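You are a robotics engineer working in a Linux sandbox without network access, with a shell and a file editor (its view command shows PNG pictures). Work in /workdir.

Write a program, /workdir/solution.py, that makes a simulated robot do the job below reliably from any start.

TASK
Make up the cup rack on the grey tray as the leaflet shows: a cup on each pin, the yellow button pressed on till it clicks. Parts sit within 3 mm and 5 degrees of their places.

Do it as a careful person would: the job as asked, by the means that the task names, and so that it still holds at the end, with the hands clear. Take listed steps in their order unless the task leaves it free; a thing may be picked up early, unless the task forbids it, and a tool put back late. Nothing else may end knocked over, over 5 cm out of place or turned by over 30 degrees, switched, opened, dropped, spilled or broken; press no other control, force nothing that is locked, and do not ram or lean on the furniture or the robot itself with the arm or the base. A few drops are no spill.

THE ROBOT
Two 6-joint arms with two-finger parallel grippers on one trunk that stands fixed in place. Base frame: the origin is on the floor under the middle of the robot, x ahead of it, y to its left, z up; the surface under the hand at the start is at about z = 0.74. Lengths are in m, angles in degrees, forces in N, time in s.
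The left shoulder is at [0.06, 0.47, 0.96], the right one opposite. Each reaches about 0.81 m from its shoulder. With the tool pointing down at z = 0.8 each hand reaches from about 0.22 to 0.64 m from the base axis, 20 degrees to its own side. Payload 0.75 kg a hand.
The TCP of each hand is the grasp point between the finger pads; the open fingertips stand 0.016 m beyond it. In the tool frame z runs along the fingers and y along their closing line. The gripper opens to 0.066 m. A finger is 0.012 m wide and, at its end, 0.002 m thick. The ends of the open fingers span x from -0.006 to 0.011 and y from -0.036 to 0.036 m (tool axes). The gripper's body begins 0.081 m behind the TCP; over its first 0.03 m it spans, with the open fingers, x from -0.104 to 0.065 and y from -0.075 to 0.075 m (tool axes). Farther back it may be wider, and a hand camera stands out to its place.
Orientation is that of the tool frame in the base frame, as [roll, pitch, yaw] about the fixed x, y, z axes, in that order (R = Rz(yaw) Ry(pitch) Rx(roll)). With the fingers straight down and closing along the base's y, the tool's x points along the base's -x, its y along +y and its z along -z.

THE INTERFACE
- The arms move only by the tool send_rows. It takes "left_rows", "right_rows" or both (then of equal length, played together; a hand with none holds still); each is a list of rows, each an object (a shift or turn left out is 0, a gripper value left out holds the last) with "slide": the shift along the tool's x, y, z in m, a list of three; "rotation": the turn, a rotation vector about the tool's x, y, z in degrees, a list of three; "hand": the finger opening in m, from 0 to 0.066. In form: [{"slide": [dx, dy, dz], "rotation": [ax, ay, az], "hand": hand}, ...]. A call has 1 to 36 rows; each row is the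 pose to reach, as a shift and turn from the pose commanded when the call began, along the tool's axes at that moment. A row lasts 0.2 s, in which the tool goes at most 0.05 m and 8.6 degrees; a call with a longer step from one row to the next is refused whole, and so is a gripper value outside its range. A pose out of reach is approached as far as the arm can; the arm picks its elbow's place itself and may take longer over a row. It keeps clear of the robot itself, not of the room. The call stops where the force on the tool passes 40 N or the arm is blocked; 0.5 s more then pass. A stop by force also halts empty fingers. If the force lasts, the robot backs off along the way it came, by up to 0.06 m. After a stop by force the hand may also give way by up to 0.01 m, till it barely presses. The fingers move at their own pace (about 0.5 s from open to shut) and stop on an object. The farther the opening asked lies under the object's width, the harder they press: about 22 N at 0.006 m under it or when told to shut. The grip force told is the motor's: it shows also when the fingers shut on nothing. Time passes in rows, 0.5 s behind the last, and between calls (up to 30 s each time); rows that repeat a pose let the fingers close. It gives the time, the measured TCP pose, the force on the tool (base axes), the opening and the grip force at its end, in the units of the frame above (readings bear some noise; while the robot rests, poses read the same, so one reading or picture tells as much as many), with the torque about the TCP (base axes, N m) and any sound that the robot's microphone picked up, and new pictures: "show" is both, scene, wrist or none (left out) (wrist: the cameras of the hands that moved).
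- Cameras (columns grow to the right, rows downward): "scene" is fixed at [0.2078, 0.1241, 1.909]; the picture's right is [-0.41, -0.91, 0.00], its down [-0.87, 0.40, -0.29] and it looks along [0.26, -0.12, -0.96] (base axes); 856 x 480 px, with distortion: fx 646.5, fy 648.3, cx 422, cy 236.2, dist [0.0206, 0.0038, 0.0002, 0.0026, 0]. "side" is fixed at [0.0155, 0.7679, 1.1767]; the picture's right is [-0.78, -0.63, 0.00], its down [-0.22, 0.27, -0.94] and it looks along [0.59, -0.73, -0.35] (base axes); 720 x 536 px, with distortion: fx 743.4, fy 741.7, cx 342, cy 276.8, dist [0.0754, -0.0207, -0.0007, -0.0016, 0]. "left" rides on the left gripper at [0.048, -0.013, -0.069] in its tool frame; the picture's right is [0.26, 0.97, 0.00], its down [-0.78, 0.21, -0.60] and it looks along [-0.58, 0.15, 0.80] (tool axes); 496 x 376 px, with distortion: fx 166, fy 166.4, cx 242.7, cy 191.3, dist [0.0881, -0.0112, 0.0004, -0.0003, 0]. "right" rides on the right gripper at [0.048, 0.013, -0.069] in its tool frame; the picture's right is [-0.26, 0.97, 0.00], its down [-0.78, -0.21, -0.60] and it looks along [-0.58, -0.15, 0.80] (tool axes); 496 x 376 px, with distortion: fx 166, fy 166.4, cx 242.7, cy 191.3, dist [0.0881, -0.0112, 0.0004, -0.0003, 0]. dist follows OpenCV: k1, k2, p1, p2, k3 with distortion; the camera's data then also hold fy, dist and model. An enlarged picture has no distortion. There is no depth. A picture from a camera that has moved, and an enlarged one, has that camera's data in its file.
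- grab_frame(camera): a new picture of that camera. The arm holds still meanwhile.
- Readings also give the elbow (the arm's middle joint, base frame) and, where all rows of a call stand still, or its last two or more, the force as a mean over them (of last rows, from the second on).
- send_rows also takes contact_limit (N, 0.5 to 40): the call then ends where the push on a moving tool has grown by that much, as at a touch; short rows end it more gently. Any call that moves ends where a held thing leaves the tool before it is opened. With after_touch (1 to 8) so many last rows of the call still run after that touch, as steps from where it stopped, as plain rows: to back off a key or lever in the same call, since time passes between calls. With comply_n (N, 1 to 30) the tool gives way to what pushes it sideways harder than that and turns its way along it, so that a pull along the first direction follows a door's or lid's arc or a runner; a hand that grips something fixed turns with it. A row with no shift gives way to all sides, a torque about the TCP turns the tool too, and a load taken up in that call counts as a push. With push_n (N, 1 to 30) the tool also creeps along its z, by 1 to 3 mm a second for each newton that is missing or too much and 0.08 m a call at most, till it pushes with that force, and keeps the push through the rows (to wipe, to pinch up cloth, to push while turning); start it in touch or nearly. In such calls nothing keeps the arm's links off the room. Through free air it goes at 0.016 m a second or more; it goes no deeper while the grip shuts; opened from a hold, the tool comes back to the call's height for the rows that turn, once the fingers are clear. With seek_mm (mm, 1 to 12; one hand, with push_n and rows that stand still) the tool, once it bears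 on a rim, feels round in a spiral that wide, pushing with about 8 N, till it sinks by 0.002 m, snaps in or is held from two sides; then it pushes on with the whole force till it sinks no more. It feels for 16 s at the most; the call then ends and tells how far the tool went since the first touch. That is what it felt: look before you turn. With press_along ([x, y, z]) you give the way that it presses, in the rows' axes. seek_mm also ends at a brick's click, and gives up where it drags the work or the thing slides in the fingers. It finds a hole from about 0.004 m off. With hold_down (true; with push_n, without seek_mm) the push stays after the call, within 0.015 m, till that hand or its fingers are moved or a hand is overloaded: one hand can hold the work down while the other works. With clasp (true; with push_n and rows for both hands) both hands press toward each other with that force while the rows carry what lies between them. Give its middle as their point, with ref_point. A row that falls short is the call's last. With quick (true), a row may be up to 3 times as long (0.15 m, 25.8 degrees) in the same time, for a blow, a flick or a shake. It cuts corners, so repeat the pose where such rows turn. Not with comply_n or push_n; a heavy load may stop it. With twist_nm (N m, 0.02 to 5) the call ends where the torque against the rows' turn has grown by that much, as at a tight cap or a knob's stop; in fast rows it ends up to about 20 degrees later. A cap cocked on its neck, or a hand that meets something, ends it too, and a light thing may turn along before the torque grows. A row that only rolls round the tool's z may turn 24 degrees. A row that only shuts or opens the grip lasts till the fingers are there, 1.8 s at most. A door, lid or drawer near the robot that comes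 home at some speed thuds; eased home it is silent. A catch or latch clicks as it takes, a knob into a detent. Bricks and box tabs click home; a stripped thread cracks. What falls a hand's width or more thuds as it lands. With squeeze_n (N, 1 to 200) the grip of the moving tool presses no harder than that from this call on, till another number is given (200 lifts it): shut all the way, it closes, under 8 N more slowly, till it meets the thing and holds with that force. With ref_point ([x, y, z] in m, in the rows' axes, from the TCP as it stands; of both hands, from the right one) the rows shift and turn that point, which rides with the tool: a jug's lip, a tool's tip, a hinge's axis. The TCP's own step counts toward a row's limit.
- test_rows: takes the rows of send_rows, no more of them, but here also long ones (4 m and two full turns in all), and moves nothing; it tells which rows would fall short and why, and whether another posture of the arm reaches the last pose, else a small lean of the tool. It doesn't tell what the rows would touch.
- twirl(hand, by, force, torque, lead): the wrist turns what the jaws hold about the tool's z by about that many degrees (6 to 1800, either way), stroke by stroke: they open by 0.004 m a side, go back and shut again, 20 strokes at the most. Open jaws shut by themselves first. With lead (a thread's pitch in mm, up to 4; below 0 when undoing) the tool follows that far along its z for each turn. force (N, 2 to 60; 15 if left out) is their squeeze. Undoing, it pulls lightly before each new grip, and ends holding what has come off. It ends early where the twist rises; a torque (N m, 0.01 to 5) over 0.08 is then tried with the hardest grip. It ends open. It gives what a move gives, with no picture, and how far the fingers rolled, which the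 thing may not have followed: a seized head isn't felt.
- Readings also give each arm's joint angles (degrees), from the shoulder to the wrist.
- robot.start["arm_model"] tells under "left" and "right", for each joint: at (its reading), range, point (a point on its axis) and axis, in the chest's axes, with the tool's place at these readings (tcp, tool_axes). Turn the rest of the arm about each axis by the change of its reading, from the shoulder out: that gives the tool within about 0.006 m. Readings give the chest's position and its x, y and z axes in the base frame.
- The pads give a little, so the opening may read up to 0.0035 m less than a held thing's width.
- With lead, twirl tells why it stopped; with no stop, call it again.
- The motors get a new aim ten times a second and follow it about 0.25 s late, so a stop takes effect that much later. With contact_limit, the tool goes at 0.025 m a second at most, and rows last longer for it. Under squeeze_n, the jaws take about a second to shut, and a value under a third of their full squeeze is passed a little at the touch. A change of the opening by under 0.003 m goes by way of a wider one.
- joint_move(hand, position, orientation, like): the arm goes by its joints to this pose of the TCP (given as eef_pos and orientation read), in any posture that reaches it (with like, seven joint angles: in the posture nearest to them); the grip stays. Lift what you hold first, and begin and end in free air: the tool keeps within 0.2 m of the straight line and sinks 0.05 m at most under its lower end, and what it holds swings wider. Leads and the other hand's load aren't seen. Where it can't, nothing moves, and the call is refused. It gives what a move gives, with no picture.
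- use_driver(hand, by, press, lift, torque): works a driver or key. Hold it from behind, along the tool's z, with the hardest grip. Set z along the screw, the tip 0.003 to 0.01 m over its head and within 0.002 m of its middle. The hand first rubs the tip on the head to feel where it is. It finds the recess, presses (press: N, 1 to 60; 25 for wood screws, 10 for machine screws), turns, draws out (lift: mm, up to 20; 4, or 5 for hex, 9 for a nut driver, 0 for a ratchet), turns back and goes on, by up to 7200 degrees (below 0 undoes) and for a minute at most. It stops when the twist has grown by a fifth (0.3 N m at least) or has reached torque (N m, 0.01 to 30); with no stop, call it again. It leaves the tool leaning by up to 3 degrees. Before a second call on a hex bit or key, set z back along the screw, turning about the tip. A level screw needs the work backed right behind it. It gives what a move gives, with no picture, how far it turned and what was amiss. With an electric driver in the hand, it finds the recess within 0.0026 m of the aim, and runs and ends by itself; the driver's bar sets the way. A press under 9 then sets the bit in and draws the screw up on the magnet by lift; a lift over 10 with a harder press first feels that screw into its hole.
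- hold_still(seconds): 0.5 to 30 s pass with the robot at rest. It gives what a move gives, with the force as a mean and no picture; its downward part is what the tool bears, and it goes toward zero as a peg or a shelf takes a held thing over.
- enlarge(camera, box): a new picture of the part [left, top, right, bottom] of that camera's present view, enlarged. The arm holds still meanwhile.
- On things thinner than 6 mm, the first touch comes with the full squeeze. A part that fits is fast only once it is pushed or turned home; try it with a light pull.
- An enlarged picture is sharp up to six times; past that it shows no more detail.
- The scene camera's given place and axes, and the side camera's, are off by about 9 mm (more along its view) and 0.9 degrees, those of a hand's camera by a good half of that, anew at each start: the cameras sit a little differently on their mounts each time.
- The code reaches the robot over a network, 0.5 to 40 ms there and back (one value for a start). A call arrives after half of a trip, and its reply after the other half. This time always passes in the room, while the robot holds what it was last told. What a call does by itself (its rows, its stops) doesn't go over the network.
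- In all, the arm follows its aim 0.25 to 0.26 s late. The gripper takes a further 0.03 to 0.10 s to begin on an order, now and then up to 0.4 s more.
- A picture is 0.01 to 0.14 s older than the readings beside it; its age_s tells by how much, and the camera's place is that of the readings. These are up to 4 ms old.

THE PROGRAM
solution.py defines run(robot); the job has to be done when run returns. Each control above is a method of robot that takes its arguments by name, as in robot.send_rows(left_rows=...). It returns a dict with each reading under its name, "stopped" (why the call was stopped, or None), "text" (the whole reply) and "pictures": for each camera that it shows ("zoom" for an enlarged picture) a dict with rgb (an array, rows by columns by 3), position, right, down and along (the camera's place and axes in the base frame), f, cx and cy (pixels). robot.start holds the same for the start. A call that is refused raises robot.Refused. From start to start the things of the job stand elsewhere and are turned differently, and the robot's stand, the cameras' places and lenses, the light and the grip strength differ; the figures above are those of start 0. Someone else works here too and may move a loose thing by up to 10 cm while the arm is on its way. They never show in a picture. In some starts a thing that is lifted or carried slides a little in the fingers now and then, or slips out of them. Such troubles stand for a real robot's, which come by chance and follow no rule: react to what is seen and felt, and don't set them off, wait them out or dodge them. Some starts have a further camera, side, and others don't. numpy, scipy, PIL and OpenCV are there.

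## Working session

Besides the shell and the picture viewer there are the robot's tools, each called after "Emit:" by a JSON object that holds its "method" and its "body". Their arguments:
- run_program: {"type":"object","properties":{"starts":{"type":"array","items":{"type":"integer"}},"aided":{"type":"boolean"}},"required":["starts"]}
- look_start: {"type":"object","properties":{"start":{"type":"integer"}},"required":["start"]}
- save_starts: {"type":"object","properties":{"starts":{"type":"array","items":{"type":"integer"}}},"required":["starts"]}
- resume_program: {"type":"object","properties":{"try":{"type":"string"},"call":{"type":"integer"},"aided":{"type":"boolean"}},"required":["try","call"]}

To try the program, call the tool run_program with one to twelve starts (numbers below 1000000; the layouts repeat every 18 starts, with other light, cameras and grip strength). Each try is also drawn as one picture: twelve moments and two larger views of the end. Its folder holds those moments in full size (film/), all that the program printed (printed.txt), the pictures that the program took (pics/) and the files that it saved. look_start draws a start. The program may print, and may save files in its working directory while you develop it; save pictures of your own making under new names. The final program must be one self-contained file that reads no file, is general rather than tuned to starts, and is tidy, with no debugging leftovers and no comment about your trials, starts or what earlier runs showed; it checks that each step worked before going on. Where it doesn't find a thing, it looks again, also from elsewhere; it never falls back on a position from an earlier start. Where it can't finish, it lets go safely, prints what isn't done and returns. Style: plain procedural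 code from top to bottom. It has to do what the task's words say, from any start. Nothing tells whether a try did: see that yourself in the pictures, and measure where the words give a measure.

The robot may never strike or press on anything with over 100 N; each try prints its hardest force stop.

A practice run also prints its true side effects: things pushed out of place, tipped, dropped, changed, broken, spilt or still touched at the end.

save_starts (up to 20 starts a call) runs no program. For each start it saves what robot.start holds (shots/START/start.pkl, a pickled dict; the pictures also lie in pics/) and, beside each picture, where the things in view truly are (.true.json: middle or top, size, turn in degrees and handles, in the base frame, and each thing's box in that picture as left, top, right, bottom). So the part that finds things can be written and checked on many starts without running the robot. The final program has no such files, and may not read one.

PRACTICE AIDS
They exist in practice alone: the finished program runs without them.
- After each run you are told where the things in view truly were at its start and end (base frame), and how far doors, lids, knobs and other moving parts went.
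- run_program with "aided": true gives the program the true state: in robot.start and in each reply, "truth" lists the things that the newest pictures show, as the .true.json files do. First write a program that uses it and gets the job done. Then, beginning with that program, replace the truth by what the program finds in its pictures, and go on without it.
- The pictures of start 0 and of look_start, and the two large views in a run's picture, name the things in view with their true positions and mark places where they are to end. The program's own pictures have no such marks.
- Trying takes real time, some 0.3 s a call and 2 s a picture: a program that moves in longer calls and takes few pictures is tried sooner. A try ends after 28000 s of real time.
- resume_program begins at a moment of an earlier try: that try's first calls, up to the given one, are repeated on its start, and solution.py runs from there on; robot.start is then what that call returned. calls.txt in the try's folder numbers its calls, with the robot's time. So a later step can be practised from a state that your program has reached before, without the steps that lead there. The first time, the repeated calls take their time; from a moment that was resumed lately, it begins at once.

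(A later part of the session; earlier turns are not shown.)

```bash
cd /workdir && cat src/i_survey.py src/j_job.py; cat dev/harness.py dev/res.py dev/build.py
```

```text
# ---------------------------------------------------------------- finding things on the table

CELL = 2.5 * MM
LAST_SEEN = {}
GRID = np.stack(np.meshgrid(np.arange(0.18, 0.84, CELL), np.arange(-0.8, 0.8, CELL), TABLE), -1)[:, :, 0]


def set_up_things(robot):
    add_body("scene camera", None, camera_pose(robot.start["pictures"]["scene"]))
    add_body("stand", "stand", pose(TABLE * UP))
    for name in ("tray", "leaflet", "bar", "block", "button"):
        add_body(name, name, NOWHERE)
    for number, (parent, frame) in enumerate(sockets(), 1):
        add_body(f"pin {number}", "pin", frame, parent)
        add_body(f"cup {number}", "cup", NOWHERE)


def from_above(view, height):
    """A view as it would look from straight above, for what lies at one height over the table."""
    if ("above", height) not in view:
        pixels = project(view, carry(inverse(where(view["camera"])), GRID + height * UP))
        view["above", height] = {"image": colours(view["image"], pixels), "valid": in_picture(view, pixels)}
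    return view["above", height]


def right_colour(flat, kind):
    """Where in a view from above the colour suits the top of a kind of thing."""
    rgb = flat["image"]
    usual = np.median(rgb[flat["valid"]].mean(-1)) if flat["valid"].any() else 0
    if kind == "bar":
        return cv2.dilate(rgb.mean(-1), np.ones((9, 9))) < usual
    if kind == "cup":
        whiteness = cv2.dilate(2 * rgb.min(-1) - rgb.max(-1), np.ones((7, 7)))
        return cv2.erode(whiteness, np.ones((5, 5))) > 0.9 * usual
    if kind == "button":
        yellow = (rgb[..., :2].min(-1) - rgb[..., 2]) / (rgb.sum(-1) + 20)
        around = cv2.circle(np.zeros((21, 21), np.uint8), (10, 10), 10, 1)
        return cv2.erode(yellow, np.ones((5, 5))) > np.maximum(1.5 * cv2.dilate(yellow, around), 0.15)
    return True


def scan(view, kind, count):
    """The likeliest poses for a kind of thing that stands on the table, by its level top edges."""
    rows = SHAPES[kind]["edges"]
    rows = rows[(np.abs(rows[:, 5]) < 0.01) & (np.maximum(rows[:, 8], rows[:, 11]) > 0.9)]
    rows = rows[np.searchsorted(np.cumsum(rows[:, 15]), (np.arange(90) + 0.5) / 90 * rows[:, 15].sum())]
    heights = np.round(rows[:, 2] / (8 * MM)) * 8 * MM
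    border, maps, round_part = 80, {}, kind in ("cup", "button")
    for height in set(heights):
        flat = from_above(view, height)
        maps[height] = np.pad(edge_maps(flat, 2 - round_part) * flat["valid"],
                              ((0, 0), (border, border), (border, border)))
    normals = np.cross(UP, rows[:, 3:6])
    signs = np.sign((normals * rows[:, 12:15]).sum(1).round(6))
    angles = np.arctan2(normals[:, 1], normals[:, 0]) + np.pi * (signs < 0)
    best, yaws = np.zeros(GRID.shape[:2], np.float32), np.zeros(GRID.shape[:2])
    for yaw in (0,) if round_part else range(-90, 90, 2):
        layers = np.round((angles + np.radians(yaw)) * 6 / np.pi).astype(int) % 12 + 12 * (signs == 0)
        cells = np.round(rows[:, :3] @ turn("z", yaw).T / CELL).astype(int) + border
        score = np.zeros_like(best)
        for height, layer, (x, y, _) in zip(heights, layers, cells):
            score += maps[height][layer, y:y + len(best), x:x + best.shape[1]]
        best, yaws = np.maximum(best, score), np.where(score > best, yaw, yaws)
    best *= right_colour(from_above(view, heights[0]), kind)
    peaks = np.argwhere((best > 0) & (best == cv2.dilate(best, np.ones((11, 11)))))
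    peaks = sorted(map(tuple, peaks), key=lambda peak: -best[peak])[:count]
    return [pose(GRID[peak], turn("z", yaws[peak])) for peak in peaks]


def find(view, name, frames):
    """Tries a lost thing at each of some poses, and leaves it where it matches the view best, if well enough."""
    kind, names = BODIES[name]["kind"], with_riders(name)
    camera = BODIES[view["camera"]]["pose"]
    planar = {name: slack((4, 4, 0), (0, 0, 2))}
    best, best_frame = 0.73 if kind == "cup" else 0.6, NOWHERE
    for frame in frames:
        attach(name, None, frame)
        if gap(raised(frame, 0.01)[None, None, :3, 3], names)[0] < 0.008:
            continue
        shown = fit([view], names, planar)[0][name][0]
        frame = where(name)
        share = overall(fit([view], names, {**planar, view["camera"]: slack((0, 0, 12), 0)}, (2, 1.5, 1.5))[0])
        BODIES[view["camera"]]["pose"] = camera
        if share > best and shown > {"button": 5, "cup": 12}.get(kind, 40):
            best, best_frame = share, frame
    attach(name, None, best_frame)


def find_lost(view):
    """Seeks every lost thing that stands on the table."""
    for kind in ("tray", "leaflet", "block", "bar", "button", "cup"):
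        names = [name for name in named(kind) if lost(name) and not BODIES[name]["parent"]]
        if names and kind != "leaflet":
            frames = scan(view, kind, 16 if kind == "cup" else 8)
            if kind in ("tray", "block"):
                frames += [frame @ pose(axes=turn("z", 180)) for frame in frames]
            for name in names:
                find(view, name, frames)
        elif names and not lost("tray"):
            attach("leaflet", None, where("tray") @ pose((0.19, 0, 0)))
            find(view, "leaflet", search(view, names, "leaflet", slack((45, 90, 0), (0, 0, 4)), 4, 30000))


def laid(kind, place, azimuth, angle):
    """A round part's pose on the table, with its middle over a place and its axis tilted toward an azimuth."""
    frame = pose(place, turn("ZY", azimuth, angle)) @ pose(-PARTS[kind]["top"] / 2 * MM * UP)
    return raised(frame, TABLE - carry(frame, SKINS[kind])[:, 2].min())


def changed_places(view):
    """Where on the table the scene differs from the last one in which no part was missing or fallen."""
    change = cv2.GaussianBlur(length(view["image"] - LAST_SEEN["image"]), (0, 0), 1)
    flat = from_above({**view, "image": (change > 20).astype(np.float32)}, 15 * MM)
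    amount = cv2.GaussianBlur(flat["image"] * flat["valid"], (0, 0), 8)
    peaks = np.argwhere((amount > 0.1) & (amount == cv2.dilate(amount, np.ones((33, 33)))))
    return [GRID[peak] for peak in sorted(map(tuple, peaks), key=lambda peak: -amount[peak])[:6]]


def settle(name, eye):
    """Moves a part on its side along the line of sight, and tips it, till it rests on the table or on other things."""
    kind, middle = BODIES[name]["kind"], middle_of(name)
    angles, heights = (values.ravel() for values in np.meshgrid(PARTS[kind]["lies"] + np.arange(-36, 37, 3),
                                                               np.arange(10, 70, 1.5) * MM))
    ray = eye - middle[:3, 3]
    frames = pose(middle[:3, 3] + (TABLE + heights - middle[2, 3])[:, None] * ray / ray[2],
                  turn("ZY", heading(middle[:3, 2]), angles)) @ pose(-PARTS[kind]["top"] / 2 * MM * UP)
    free = gap(carry(frames, SKINS[kind][::2]), [name], 0.005) > -3 * MM
    costs = np.where(free, heights / MM + 0.2 * np.abs(angles - tilt(middle)), np.inf)
    attach(name, None, frames[costs.argmin()] if free.any() else NOWHERE)


def try_pose(view, name, frame, thorough):
    """Fits a lost part from a rough pose; gives how well it matches there, and the pose."""
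    attach(name, None, frame)
    if thorough:
        locate([view], [name], {name: looseness(name, 7)}, 0.9, 3, 4000)
        if 20 < tilt(where(name)) < 160:
            settle(name, where(view["camera"])[:3, 3])
        elif gap(corners_of(name, raised(where(name), 2 * MM))[None], [name])[0] < -4 * MM:
            return 0, NOWHERE
    shown, share = fit([view], [name], {name: looseness(name, 2 if thorough else 5)}, (6, 4, 3, 2, 1.5, 1.5))[0][name]
    return share * min(shown / (PARTS[BODIES[name]["kind"]]["top"] + 20), 1), where(name)


def find_fallen(robot, view):
    """Seeks the lost round parts, in any attitude, at the places where the scene has changed."""
    names = [name for name in missing() if BODIES[name]["kind"] in ROUND and not BODIES[name]["parent"]]
    closer = [(place, zoomed(robot, "scene", view, place[None], 3.5, 3.5)) for place in changed_places(view) if names]
    for name in names:
        kind, rough = BODIES[name]["kind"], []
        attitudes = [(azimuth, PARTS[kind]["lies"]) for azimuth in range(0, 360, 15)] + [(0, 0), (0, 180)] * (kind != "pin")
        for place, close in closer:
            for attitude in attitudes:
                attach(name, None, laid(kind, place, *attitude))
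                spread = slack_about(name, pose(place), slack((20, 20, 0), (0, 0, 6 * (attitude[1] % 180 > 0))))
                rough += [(*try_pose(close, name, seed, False), close) for seed in search(close, [name], name, spread, 1, 1500)]
        rough.sort(key=lambda entry: -entry[0])
        fine = [try_pose(close, name, frame, True) for _, frame, close in rough[:6]]
        attach(name, None, max(fine + [(0.55, NOWHERE)], key=itemgetter(0))[1])


def seats(kind):
    """Where the parts of a kind belong: on what, and at which pose in its frame. The outermost come first."""
    places = {"bar": [("tray", (0, 0, 20))], "button": [("tray", (*STUD, 18))],
              "pin": [("bar", (0, y, 1)) for y in HOLES],
              "cup": [(pin, (0, 0, 58)) for pin in named("pin") if BODIES[pin]["parent"] == "bar"]}[kind]
    return sorted([(parent, pose(np.array(place) * MM)) for parent, place in places],
                  key=lambda seat: -abs(seat_pose(seat)[1, 3]))


def sockets():
    return [("block", pose(np.r_[socket, 13] * MM)) for socket in SOCKETS]


def sitter(seat):
    """The name of the part that is at a seat, if any."""
    return next((name for name, body in BODIES.items()
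                 if body["parent"] == seat[0] and length(body["pose"][:3, 3] - seat[1][:3, 3]) < 0.01), None)


def shows(view, name, least, unseen):
    """Whether a view shows a thing about where it is taken to be; `unseen` is the answer where it is hidden."""
    before, rides = BODIES[name]["pose"], BODIES[name]["parent"] is not None
    shown, share = fit([view], [name], {name: looseness(name, 2) + slack(0, (rides, rides, 0))}, (5, 3, 2, 1.5, 1.5))[0][name]
    if rides or length(BODIES[name]["pose"][:3, 3] - before[:3, 3]) < 3 * MM:
        BODIES[name]["pose"] = before
    return share > least if shown > 5 else unseen


def check_riders(robot, view, root):
    """Checks the parts in the block or on the tray, and tries the lost ones at the empty places there."""
    close = zoomed(robot, "scene", view, np.vstack([corners_of(root), corners_of(root) + 0.14 * UP]), 2, 5)
    free = {root: slack((3, 3, 0), (0, 0, 1.5)), "scene camera": slack((5, 5, 12), 0.2)}
    before = {name: BODIES[name]["pose"] for name in free}
    fit([close], with_riders(root), free, (9, 7, 5, 3, 2, 1.5))
    for name in sorted(with_riders(root), key=lambda name: -len(lineage(name)))[:-1]:
        if len(with_riders(name)) == 1 and not shows(close, name, 0.33, True):
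            attach(name, None, NOWHERE)
    for name in [name for kind in PARTS for name in named(kind) if lost(name) and not BODIES[name]["parent"]]:
        kind = BODIES[name]["kind"]
        for seat in seats(kind) + sockets() * (kind == "pin"):
            if lost(name) and root in lineage(seat[0]) and not sitter(seat):
                attach(name, seat[0], seat_pose(seat))
                if not shows(close, name, 0.47, False):
                    attach(name, None, NOWHERE)
    for name in free:
        BODIES[name]["pose"] = before[name]


def look_from_above(robot):
    """Checks all that is known in the scene camera's picture, and seeks there what is not."""
    for hand in HANDS:
        park(robot, hand)
    view = make_view(take(robot.grab_frame(camera="scene"))["pictures"]["scene"], "scene camera")
    known = [name for name in standing() if name != "stand" and not BODIES[name]["parent"]]
    if known:
        fit([view], known, {"scene camera": slack(2, 0.1)})
    for name in known:
        if not shows(view, name, 0.5, True):
            attach(name, None, NOWHERE)
    if LAST_SEEN:
        find_fallen(robot, view)
    find_lost(view)
    if not known:
        found = [name for name in standing() if name != "stand"]
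        free = {name: slack((4, 4, 0), (0, 0, 2)) for name in found if not BODIES[name]["parent"]}
        fit([view], found, {"scene camera": slack((9, 9, 12), 0.9), **free}, (3, 2, 2, 1.5, 1.5, 1.5))
    for root in ("block", "tray"):
        if not lost(root):
            check_riders(robot, view, root)
    return view


def look_with_hand(robot, hand, swing):
    """Looks over the table from high up; tells whether the hand's camera and its place were found."""
    azimuth = swing * np.sign(SHOULDER[hand][1])
    goal = pose(SHOULDER[hand] + turn("z", azimuth) @ (0.38, 0, 0.04), tool_axes(azimuth, 10))
    if not park(robot, HANDS[hand == "left"]) or not travel(robot, hand, goal, OPEN):
        return False
    view = hand_views(robot, hand)[0]
    ARMS[hand]["camera found"] = ARMS[hand]["camera found"] or fit_camera_to_fingers(view, hand) > 0.8
    placed = ARMS[hand]["camera found"] and bool(sight(hand, [view]))
    if placed or lost("tray"):
        find_lost(view)
    return placed


def missing():
    return [name for name in BODIES if lost(name) and name not in ("leaflet", "block")]


def survey(robot):
    """Looks over the table; while something is missing, also more closely and from the hands."""
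    view = look_from_above(robot)
    for x, y in ((x, y) for y in (0, 0.3, -0.3, 0.6, -0.6) for x in (0.65, 0.35)):
        if missing():
            find_lost(zoomed(robot, "scene", view, np.array([(x, y, TABLE)]), 2.5, 2.5))
    for swing, hand in ((swing, hand) for swing in (-45, -5, -70) for hand in HANDS):
        if missing():
            look_with_hand(robot, hand, swing)
    if not LAST_SEEN or not missing() and not any(map(fallen, standing())):
        LAST_SEEN["image"] = view["image"]


# ---------------------------------------------------------------- the job

RELAY_COST = 5


def table_spots(name):
    """Free places on the table, between the two arms, as seats; the roomiest near the middle come first."""
    spots = np.array([(x, y, TABLE) for x in np.arange(0.27, 0.48, 0.04) for y in np.arange(-0.2, 0.21, 0.04)])
    room = gap(spots[:, None] + np.outer((0.015, 0.06), UP), [name], 0.06)
    order = np.argsort(length(spots - (0.35, 0, TABLE)) - 5 * room)
    return [(None, pose(spot)) for spot in spots[order[room[order] > 0.04]]]


def cheapest(plans):
    return min([{"cost": np.inf}, *plans], key=itemgetter("cost"))


def plan_relay(names, relays, goals):
    """The first of two moves that take one of some like parts to a goal."""
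    tolls = [RELAY_COST + plan_round(names[0], seat_pose(relay), goals)["cost"] for relay in relays]
    return cheapest(plan_round(name, where(name), relays, tolls) for name in names)


def plan_righting(name):
    """The move that stands a fallen part up, or else one that lays it so that the next move can."""
    kind, spots = BODIES[name]["kind"], table_spots(name)
    goals = spots[:36:3]
    if kind == "pin":
        goals = [seat for seat in seats(kind) * (undone()[0] == kind) + sockets() if not lost(seat[0]) and not sitter(seat)]
    best = plan_round(name, where(name), goals)
    if best["cost"] < RELAY_COST + 7:
        return best
    frames = [laid(kind, frame[:3, 3], azimuth, PARTS[kind]["lies"])
              for _, frame in spots[:24:6] for azimuth in range(0, 360, 45)]
    relays = [(None, frame) for frame in frames if gap(corners_of(name, raised(frame, 0.01))[None], [name])[0] > 0.02]
    return cheapest([best, plan_relay([name], relays, goals)])


def plan_clearing():
    """A move to a free place for a cup that would be hard to get at behind the full rack, if there is one."""
    add_body("full rack", "full rack", pose(), "tray")
    cups = [name for name in named("cup") if not lost(name) and not fallen(name) and not BODIES[name]["parent"]]
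    hard = [name for name in cups if plan_round(name, where(name), [(None, where(name))])["cost"] > 8 and SETBACKS[name] < 2]
    del BODIES["full rack"]
    return cheapest(plan_round(name, where(name), table_spots(name)[:3]) for name in hard)


def plan_next(kind):
    """The move that fills the outermost empty seat; where no hand reaches both ends, the first half of it."""
    order = seats(kind)
    if kind == "pin" and not any(map(sitter, order)):
        best = plan_clearing()
        if "hand" in best:
            SETBACKS[best["name"]] += 1
            return best
    first = next(number for number, seat in enumerate(order) if not sitter(seat))
    goal, later = order[first], order[first + 1:]
    loose = [name for name in named(kind) if not lost(name) and not fallen(name) and name not in map(sitter, order)]
    passing = [sitter(seat) for seat in later if kind == "pin" and sitter(seat)]
    best = cheapest(plan_round(name, where(name), [goal]) for name in loose + passing)
    if best["cost"] < RELAY_COST + 2 or not loose:
        return best
    relays = [seat for seat in later[::-1] if not sitter(seat)][:2] if kind == "pin" else table_spots(loose[0])[:4]
    return cheapest([best, plan_relay(loose, relays, [goal])])


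def mount_bar(robot):
    """Sets the bar into the cradles; where it lies too far off to be lifted, it is first drawn nearer."""
    seat = seats("bar")[0]
    if (where("bar")[:3, 1] @ where("tray")[:3, 1]) < 0:
        attach("bar", None, where("bar") @ pose(axes=turn("z", 180)))
    plan = plan_bar(where("bar"), seat_pose(seat))
    if plan["cost"] > 6 and SETBACKS["slides"] < 3:
        slide = plan_slide(seat_pose(seat), plan["cost"] - 1.5)
        if "end" in slide:
            SETBACKS["slides"] += 1
            return slide_bar(robot, slide)
    return try_plan(robot, dict(plan, seat=seat))


def try_plan(robot, plan):
    """Carries a plan out; one that fails is dearer the next time."""
    if "hand" not in plan:
        return False
    if move_part(robot, plan, plan["seat"]):
        return True
    SETBACKS.update([(plan["name"], plan["hand"]), (plan["name"], plan["hand"], plan["lean"])])
    return False


def undone():
    """The kinds of part that are not all in their places, in the leaflet's order."""
    return [kind for kind in PARTS if sum(bool(sitter(seat)) for seat in seats(kind)) < len(named(kind))]


def next_step(robot):
    """Does the next thing that is due, with fallen parts first where they are in reach; tells whether it worked."""
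    kind = undone()[0]
    if lost("tray"):
        return False
    plan = cheapest(plan_righting(name) for name in standing() if fallen(name))
    if plan["cost"] < 20:
        return try_plan(robot, plan)
    if kind == "bar":
        return not lost("bar") and mount_bar(robot)
    return try_plan(robot, cheapest([plan, plan_next(kind)]))


def run(robot):
    set_up_arms(robot)
    set_up_things(robot)
    look_from_above(robot)
    for hand in HANDS:
        any(look_with_hand(robot, hand, swing) for swing in (-42, -20, -60, 0))
    failures = 0
    for _ in range(60):
        survey(robot)
        if not undone() or failures > 6:
            break
        failures = 0 if next_step(robot) else failures + 1
    for hand in HANDS:
        park(robot, hand)
    for kind in undone():
        print(f"Not done: {len(named(kind)) - sum(bool(sitter(seat)) for seat in seats(kind))} x {kind} not in place.")

# ======== development harness (not part of the final program)
import pickle as _pk, time as _tm, copy as _cp, os as _os, traceback as _tb
np.set_printoptions(precision=1,suppress=True,linewidth=220)
_T=open('trace.txt','w'); _S=[]; _N={'pic':0,'loc':0,'call':0}; _os.makedirs('ov',exist_ok=True); _t0=_tm.time()
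def say(*a): print('[%d c%d %.0fs]'%(_N['loc'],_N['call'],_tm.time()-_t0),*a,file=_T,flush=True)
def _six(T): s=untwist(T); return np.r_[s[:3]*1e3,np.degrees(s[3:])]
def _overlay(view,names,s=1.5):
    im=np.clip(view['image'][:,:,::-1]*1.5,0,255).astype('u1'); im=cv2.resize(im,None,fx=s,fy=s,interpolation=cv2.INTER_CUBIC); im=cv2.copyMakeBorder(im,0,max(0,570-len(im)),0,0,0)[:570]
    for n in names:
        rows=samples(view,n)
        if not len(rows): continue
        _,px,nr,sg=in_image(view,inverse(where(view['camera']))@where(n),rows); off,cl=find_edges(view,px,nr,sg,1.5)
        for p,o,c in zip(px,off,cl):
            x,y=np.round((p+.5)*s-.5).astype(int); im[max(y,0):y+2,max(x,0):x+2]=(0,255,0) if c>.2 and abs(o)<1 else (0,200,255) if c>.2 else (0,0,255)
    return im
_mv=make_view
def make_view(picture,camera):
    v=_mv(picture,camera); _N['pic']+=1; v['id']=_N['pic']
    _pk.dump((dict(picture,rgb=cv2.imencode('.png',picture['rgb'],[16,1])[1]),camera),open('ov/p%03d.pkl'%v['id'],'wb')); return v
_loc=locate
def locate(views,names,free,*a,**k):
    _N['loc']+=1; _S.append((_N['loc'],_cp.deepcopy(BODIES),_cp.deepcopy(ARMS),[v['id'] for v in views],names,free,a,k)); b=next(iter(free)); P=BODIES[b]['pose']
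    m,left=_loc(views,names,free,*a,**k); _S[-1]+=({n:BODIES[n]['pose'] for n in free},)
    say('  locate',b,'%.2f'%overall(m),'step',_six(inverse(P)@BODIES[b]['pose']),'sd',np.sqrt(np.diag(left))*np.r_[[1e3]*3,[57.3]*3],' '.join('%s:%d/%.1f'%(n,*q) for n,q in m.items()))
    return m,left
class _Robot:
    def __init__(s,r): s._r=r
    def __getattr__(s,n):
        f=getattr(s._r,n)
        if n in('start','Refused'): return f
        def call(**k):
            r=f(**k); _N['call']+=1
            if n not in('grab_frame','enlarge') and not(_N.get('quiet') and not r['stopped']):
                h=k.get('hand') or ('left' if 'left_rows' in k else 'right'); opt={a:b for a,b in k.items() if a[-4:]!='rows'}
                if n=='send_rows': opt['n']=len(k[h+'_rows'])
                if n=='joint_move': opt={}
                extra=[l for l in r['text'].split('\n') if l.split(':')[0] not in r and l.strip()]
                say('   ',n,h[0],opt,'t%.0f'%r['time'],np.array(r[h+'_eef_pos'])*1e3,'F',r[h+'_wrist_force'],'w%.1f'%(r[h+'_grip_width']*1e3),r[h+'_grip_force'],(r['stopped'] or '')[:150],{a:b for a,b in r.items() if a not in s._r.start and 'mean force' not in a and 'allow a turn' not in a and 'stop' not in a} or '',extra or '')
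            return r
        return call
_F=[]; _fo=follow
def follow(robot,hand,path,*a,**k):
    arm=ARMS[hand]; b=(arm['joints'],arm['way'],arm['lag']); r=_fo(robot,hand,path,*a,**k); G=true_pose(hand,path[-1]); P=BODIES[arm['holds']]['pose'][:3,3] if arm['holds'] else np.zeros(3)
    _F.append((hand,b,path[-1],arm['joints'],arm_joints(hand,arm['aim']),arm['way'],arm['holds'],k.get('free',True),r,arm['bears'],READING[hand+'_wrist_force']))
    say('      err',(carry(where(hand),P)-carry(G,P))*1e3,'dq',(arm['joints']-path[-1])*10,'q',arm['joints'].round(0),'way',arm['way'].astype(int)); return r
def _wrap(name,before=None,after=None):
    f=globals().get(name)
    if f is None: return
    def w(*a,**k):
        if before: say('>>',name,before(*a,**k))
        r=f(*a,**k)
        if after: say('<<',name,after(r,*a,**k))
        return r
    globals()[name]=w
def _plan(p): return ' '.join('%s=%s'%(k,('%.1f'%v if isinstance(v,float) else v)) for k,v in p.items() if k in('name','hand','cost','lean','height','turn'))+(' seat %s %s'%(p['seat'][0],p['seat'][1][:3,3]*1e3) if 'seat' in p else '')
_wrap('try_plan',lambda r,p:_plan(p),lambda x,r,p:(x,p.get('name')))
_wrap('slide_bar',lambda r,p:_plan(p),lambda x,r,p:(x,_six(inverse(p['end'])@where('bar'))))
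_wrap('approach',None,lambda x,*a:x); _wrap('pick',None,lambda x,*a:bool(x)); _wrap('press',None,lambda x,*a:(x,SOUNDS))
_wrap('centre',None,lambda x,*a:x)
_sl=see_load
def see_load(hand,views):
    n=ARMS[hand]['holds']; P=BODIES[n]['pose']; r=_sl(hand,views); d=_six(inverse(P)@BODIES[n]['pose'])
    if not r or abs(d[2])>2.5 or np.abs(d[3:5]).max()>5: say('<< SLID',n,r,d[:5])
    return r
_wrap('travel',None,lambda x,r,h,*a:(x,h))
_wrap('lower',None,lambda x,r,h,seat:(x,_six(inverse(seat_pose(seat))@where(ARMS[h]['holds']))[:5]))
_wrap('off_seat',None,lambda x,n,seat:'%s %.1f %s'%(n,x*1e3,_six(inverse(seat_pose(seat))@where(n))[:5]))
_wrap('look_with_hand',None,lambda x,r,h,s:(x,h,s))
_wrap('find',None,lambda x,v,n,f:(n,'lost' if lost(n) else where(n)[:2,3]*1e3))
_wrap('changed_places',None,lambda x,v:np.array(x)[:,:2].tolist() if x else x)
def _att(T): return '%s az %.0f tilt %.0f'%(T[:3,3]*1e3,heading(T[:3,2]),tilt(T))
_tp=try_pose
def try_pose(v,n,f,th):
    r=_tp(v,n,f,th)
    if th: say('<< try_pose',n,'%.2f'%r[0],_att(r[1]),'from',_att(f))
    return r
_tr=trim
def trim(robot,hand,point,target,within):
    c=_N['call']; e=length((carry(where(hand),point)-target)[:2]); _N['quiet']=1; _tr(robot,hand,point,target,within); _N['quiet']=0
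    if _N['call']>c: say('      trim %.1f -> %.1f in %d'%(e*1e3,length((carry(where(hand),point)-target)[:2])*1e3,_N['call']-c),'z %.1f'%((carry(where(hand),point)-target)[2]*1e3))
_wrap('plumb',None,lambda x,r,h,seat:'lean %.1f'%tilt(inverse(seat_pose(seat))@where(ARMS[h]['holds'])))
_fit=fit; _L={}
def fit(views,names,*a,**k):
    r=_fit(views,names,*a,**k); _L['m']=r[0]; return r
_sh=shows; _SH=[]
def shows(view,name,*a):
    r=_sh(view,name,*a); _SH.append('%s:%d/%.2f%s'%(name,*_L['m'][name],'' if r else '!!')); return r
_lfa=look_from_above
def look_from_above(robot):
    _SH.clear(); v=_lfa(robot); _N['loc']+=1; _S.append((_N['loc'],_cp.deepcopy(BODIES),_cp.deepcopy(ARMS),[v['id']],[n for n in standing() if n!='stand'],{},(),{},{}))
    say('== survey',' '.join(_SH),'LOST',[n for n in BODIES if lost(n)]); return v
_run=run
def run(robot):
    try: _run(_Robot(robot))
    except Exception: say(_tb.format_exc()); raise
    finally: _pk.dump(_S,open('states.pkl','wb')); _pk.dump((BODIES,ARMS,_F),open('end.pkl','wb'))
import pickle, json
def run(robot):
    cases=json.load(open('/workdir/dev/case.json')); r,number=cases
    S=pickle.load(open('/workdir/runs/%s/states.pkl'%r,'rb')); e=[s for s in S if s[0]==number][0]
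    BODIES.update(e[1]); ARMS.update(e[2])
    for n,p in e[-1].items(): BODIES[n]['pose']=p
    good=[s for s in S if s[0]<=number and s[5]=={} and all(b['pose'][2,3]>-1 and (b['kind'] not in ROUND or b['pose'][2,2]>.9) for b in s[1].values())][-1]
    p,c=pickle.load(open('/workdir/runs/%s/ov/p%03d.pkl'%(r,good[3][0]),'rb')); p['rgb']=cv2.imdecode(p['rgb'],1); LAST_SEEN['image']=make_view(p,c)['image']
    take(robot.hold_still(seconds=0.5))
    failures=0
    for _ in range(int(open('/workdir/dev/steps').read())):
        survey(robot)
        if not undone() or failures>3: break
        failures=0 if next_step(robot) else failures+1
    for hand in HANDS: park(robot,hand)
    print(undone())
import sys,glob,os
# usage: build.py [upto] [extra files...]
upto=sys.argv[1] if len(sys.argv)>1 else 'z'
s=''.join(open(f).read() for f in sorted(glob.glob('/workdir/src/*.py')) if os.path.basename(f)[0]<=upto)
for f in sys.argv[2:]: s+='\n'+open(f).read()
open('/workdir/solution.py','w').write(s.rstrip()+'\n'); compile(s,'solution.py','exec'); print(len(s.splitlines()),'lines')
```

```bash
cd /workdir/dev && cat sub.py t17.py sum.sh; nproc
```

```text
def sub(f,a,b):
    f='/workdir/src/'+f; s=open(f).read(); assert s.count(a)==1,(f,a,s.count(a)); open(f,'w').write(s.replace(a,b))
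def between(f,a,b,new):
    f='/workdir/src/'+f; s=open(f).read(); i=s.index(a); j=s.index(b,i+1) if b else len(s); open(f,'w').write(s[:i]+new+s[j:])
# dry run of the planner
from dbg import *
import json,time,types
g=load('z'); globals().update({k:v for k,v in g.items() if k!='__name__'})
import t6
LF=[(228,17,1),(231,42,3),(219,-115,3),(238,34,0),(124,33,-3),(217,-25,6),(207,121,4),(193,-10,-1),(232,14,-1),(213,-29,2),(216,-37,-2),(205,-45,0),(229,43,2),(231,55,1),(224,-80,1),(207,-104,1),(195,25,-7),(236,21,-3)]
for s in map(int,sys.argv[1:]) if sys.argv[1:] else range(18):
    t6.world(s); T={n:t6.where(n) for n in t6.standing()}
    st=pickle.load(open(f'/workdir/shots/{s}/start.pkl','rb')); BODIES.clear(); ARMS.clear(); SETBACKS.clear(); R=types.SimpleNamespace(start=st); set_up_arms(R); set_up_things(R); t=time.time()
    for n,p in T.items():
        if n[:3]=='pin': attach('pin '+n[3:],'block',p) if 0 else None
        elif n[:3]=='cup': attach('cup '+n[3:],None,p)
        else: attach(n,None,p)
    for n,p in T.items():
        if n[:3]=='pin': attach('pin '+n[3:],'block',p)
    attach('leaflet',None,where('tray')@pose((LF[s][0]*MM,LF[s][1]*MM,0),turn('z',LF[s][2])))
    for h in HANDS:
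        side=np.sign(SHOULDER[h][1]); BODIES[h]['pose']=pose(SHOULDER[h] + (0.09, 0.3 * side, 0.11), tool_axes(73 * side, 10))
    attach('bar','tray',seat_pose(seats('bar')[0])); out=''
    for _ in range(25):
        if not undone(): break
        p=plan_next(undone()[0])
        if 'hand' not in p: out+=' STUCK '+undone()[0]+str([n for n in BODIES if lost(n)]); break
        out+=' %s%s%s%d@%d:%.0f'%(p['name'][0],'*' if p['seat'][0] is None or (undone()[0]=='pin' and not np.allclose(p['seat'][1],[q for q in seats('pin') if not sitter(q)][0][1])) else '',p['hand'][0].upper(),p['lean'],p['height'],p['cost']); attach(p['name'],p['seat'][0],seat_pose(p['seat']))
    print(s,'%.0fs'%(time.time()-t),out,flush=True)
#!/bin/sh
# one line per step
grep "try_plan\|<< lower\|<< approach F\|travel (F\|centre F\|slide_bar\|LOST \['\|<< press\|SLID\|stopped in\|out of reach" /workdir/runs/$1/trace.txt | sed -E 's/== survey.*LOST/LOST/; s/array//; s/ +send_rows.*(stopped in row [0-9]+|out of reach)(.{0,40}).*/\1\2/; s/np.True_/True/; s/cost=//; s/hand=//; s/name=//; s/height=/h/; s/lean=/l/; s/ turn=[-0-9.]+//; s/  +/ /g' | awk '/>> /{printf "\n%s %s ",$1,$2} {sub(/^\[[0-9]+ c[0-9]+ [0-9]+s\] (<<|>>)? ?(try_plan )?/,""); printf "%s | ", $0}' | cut -c1-${2:-260}; echo
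2
```

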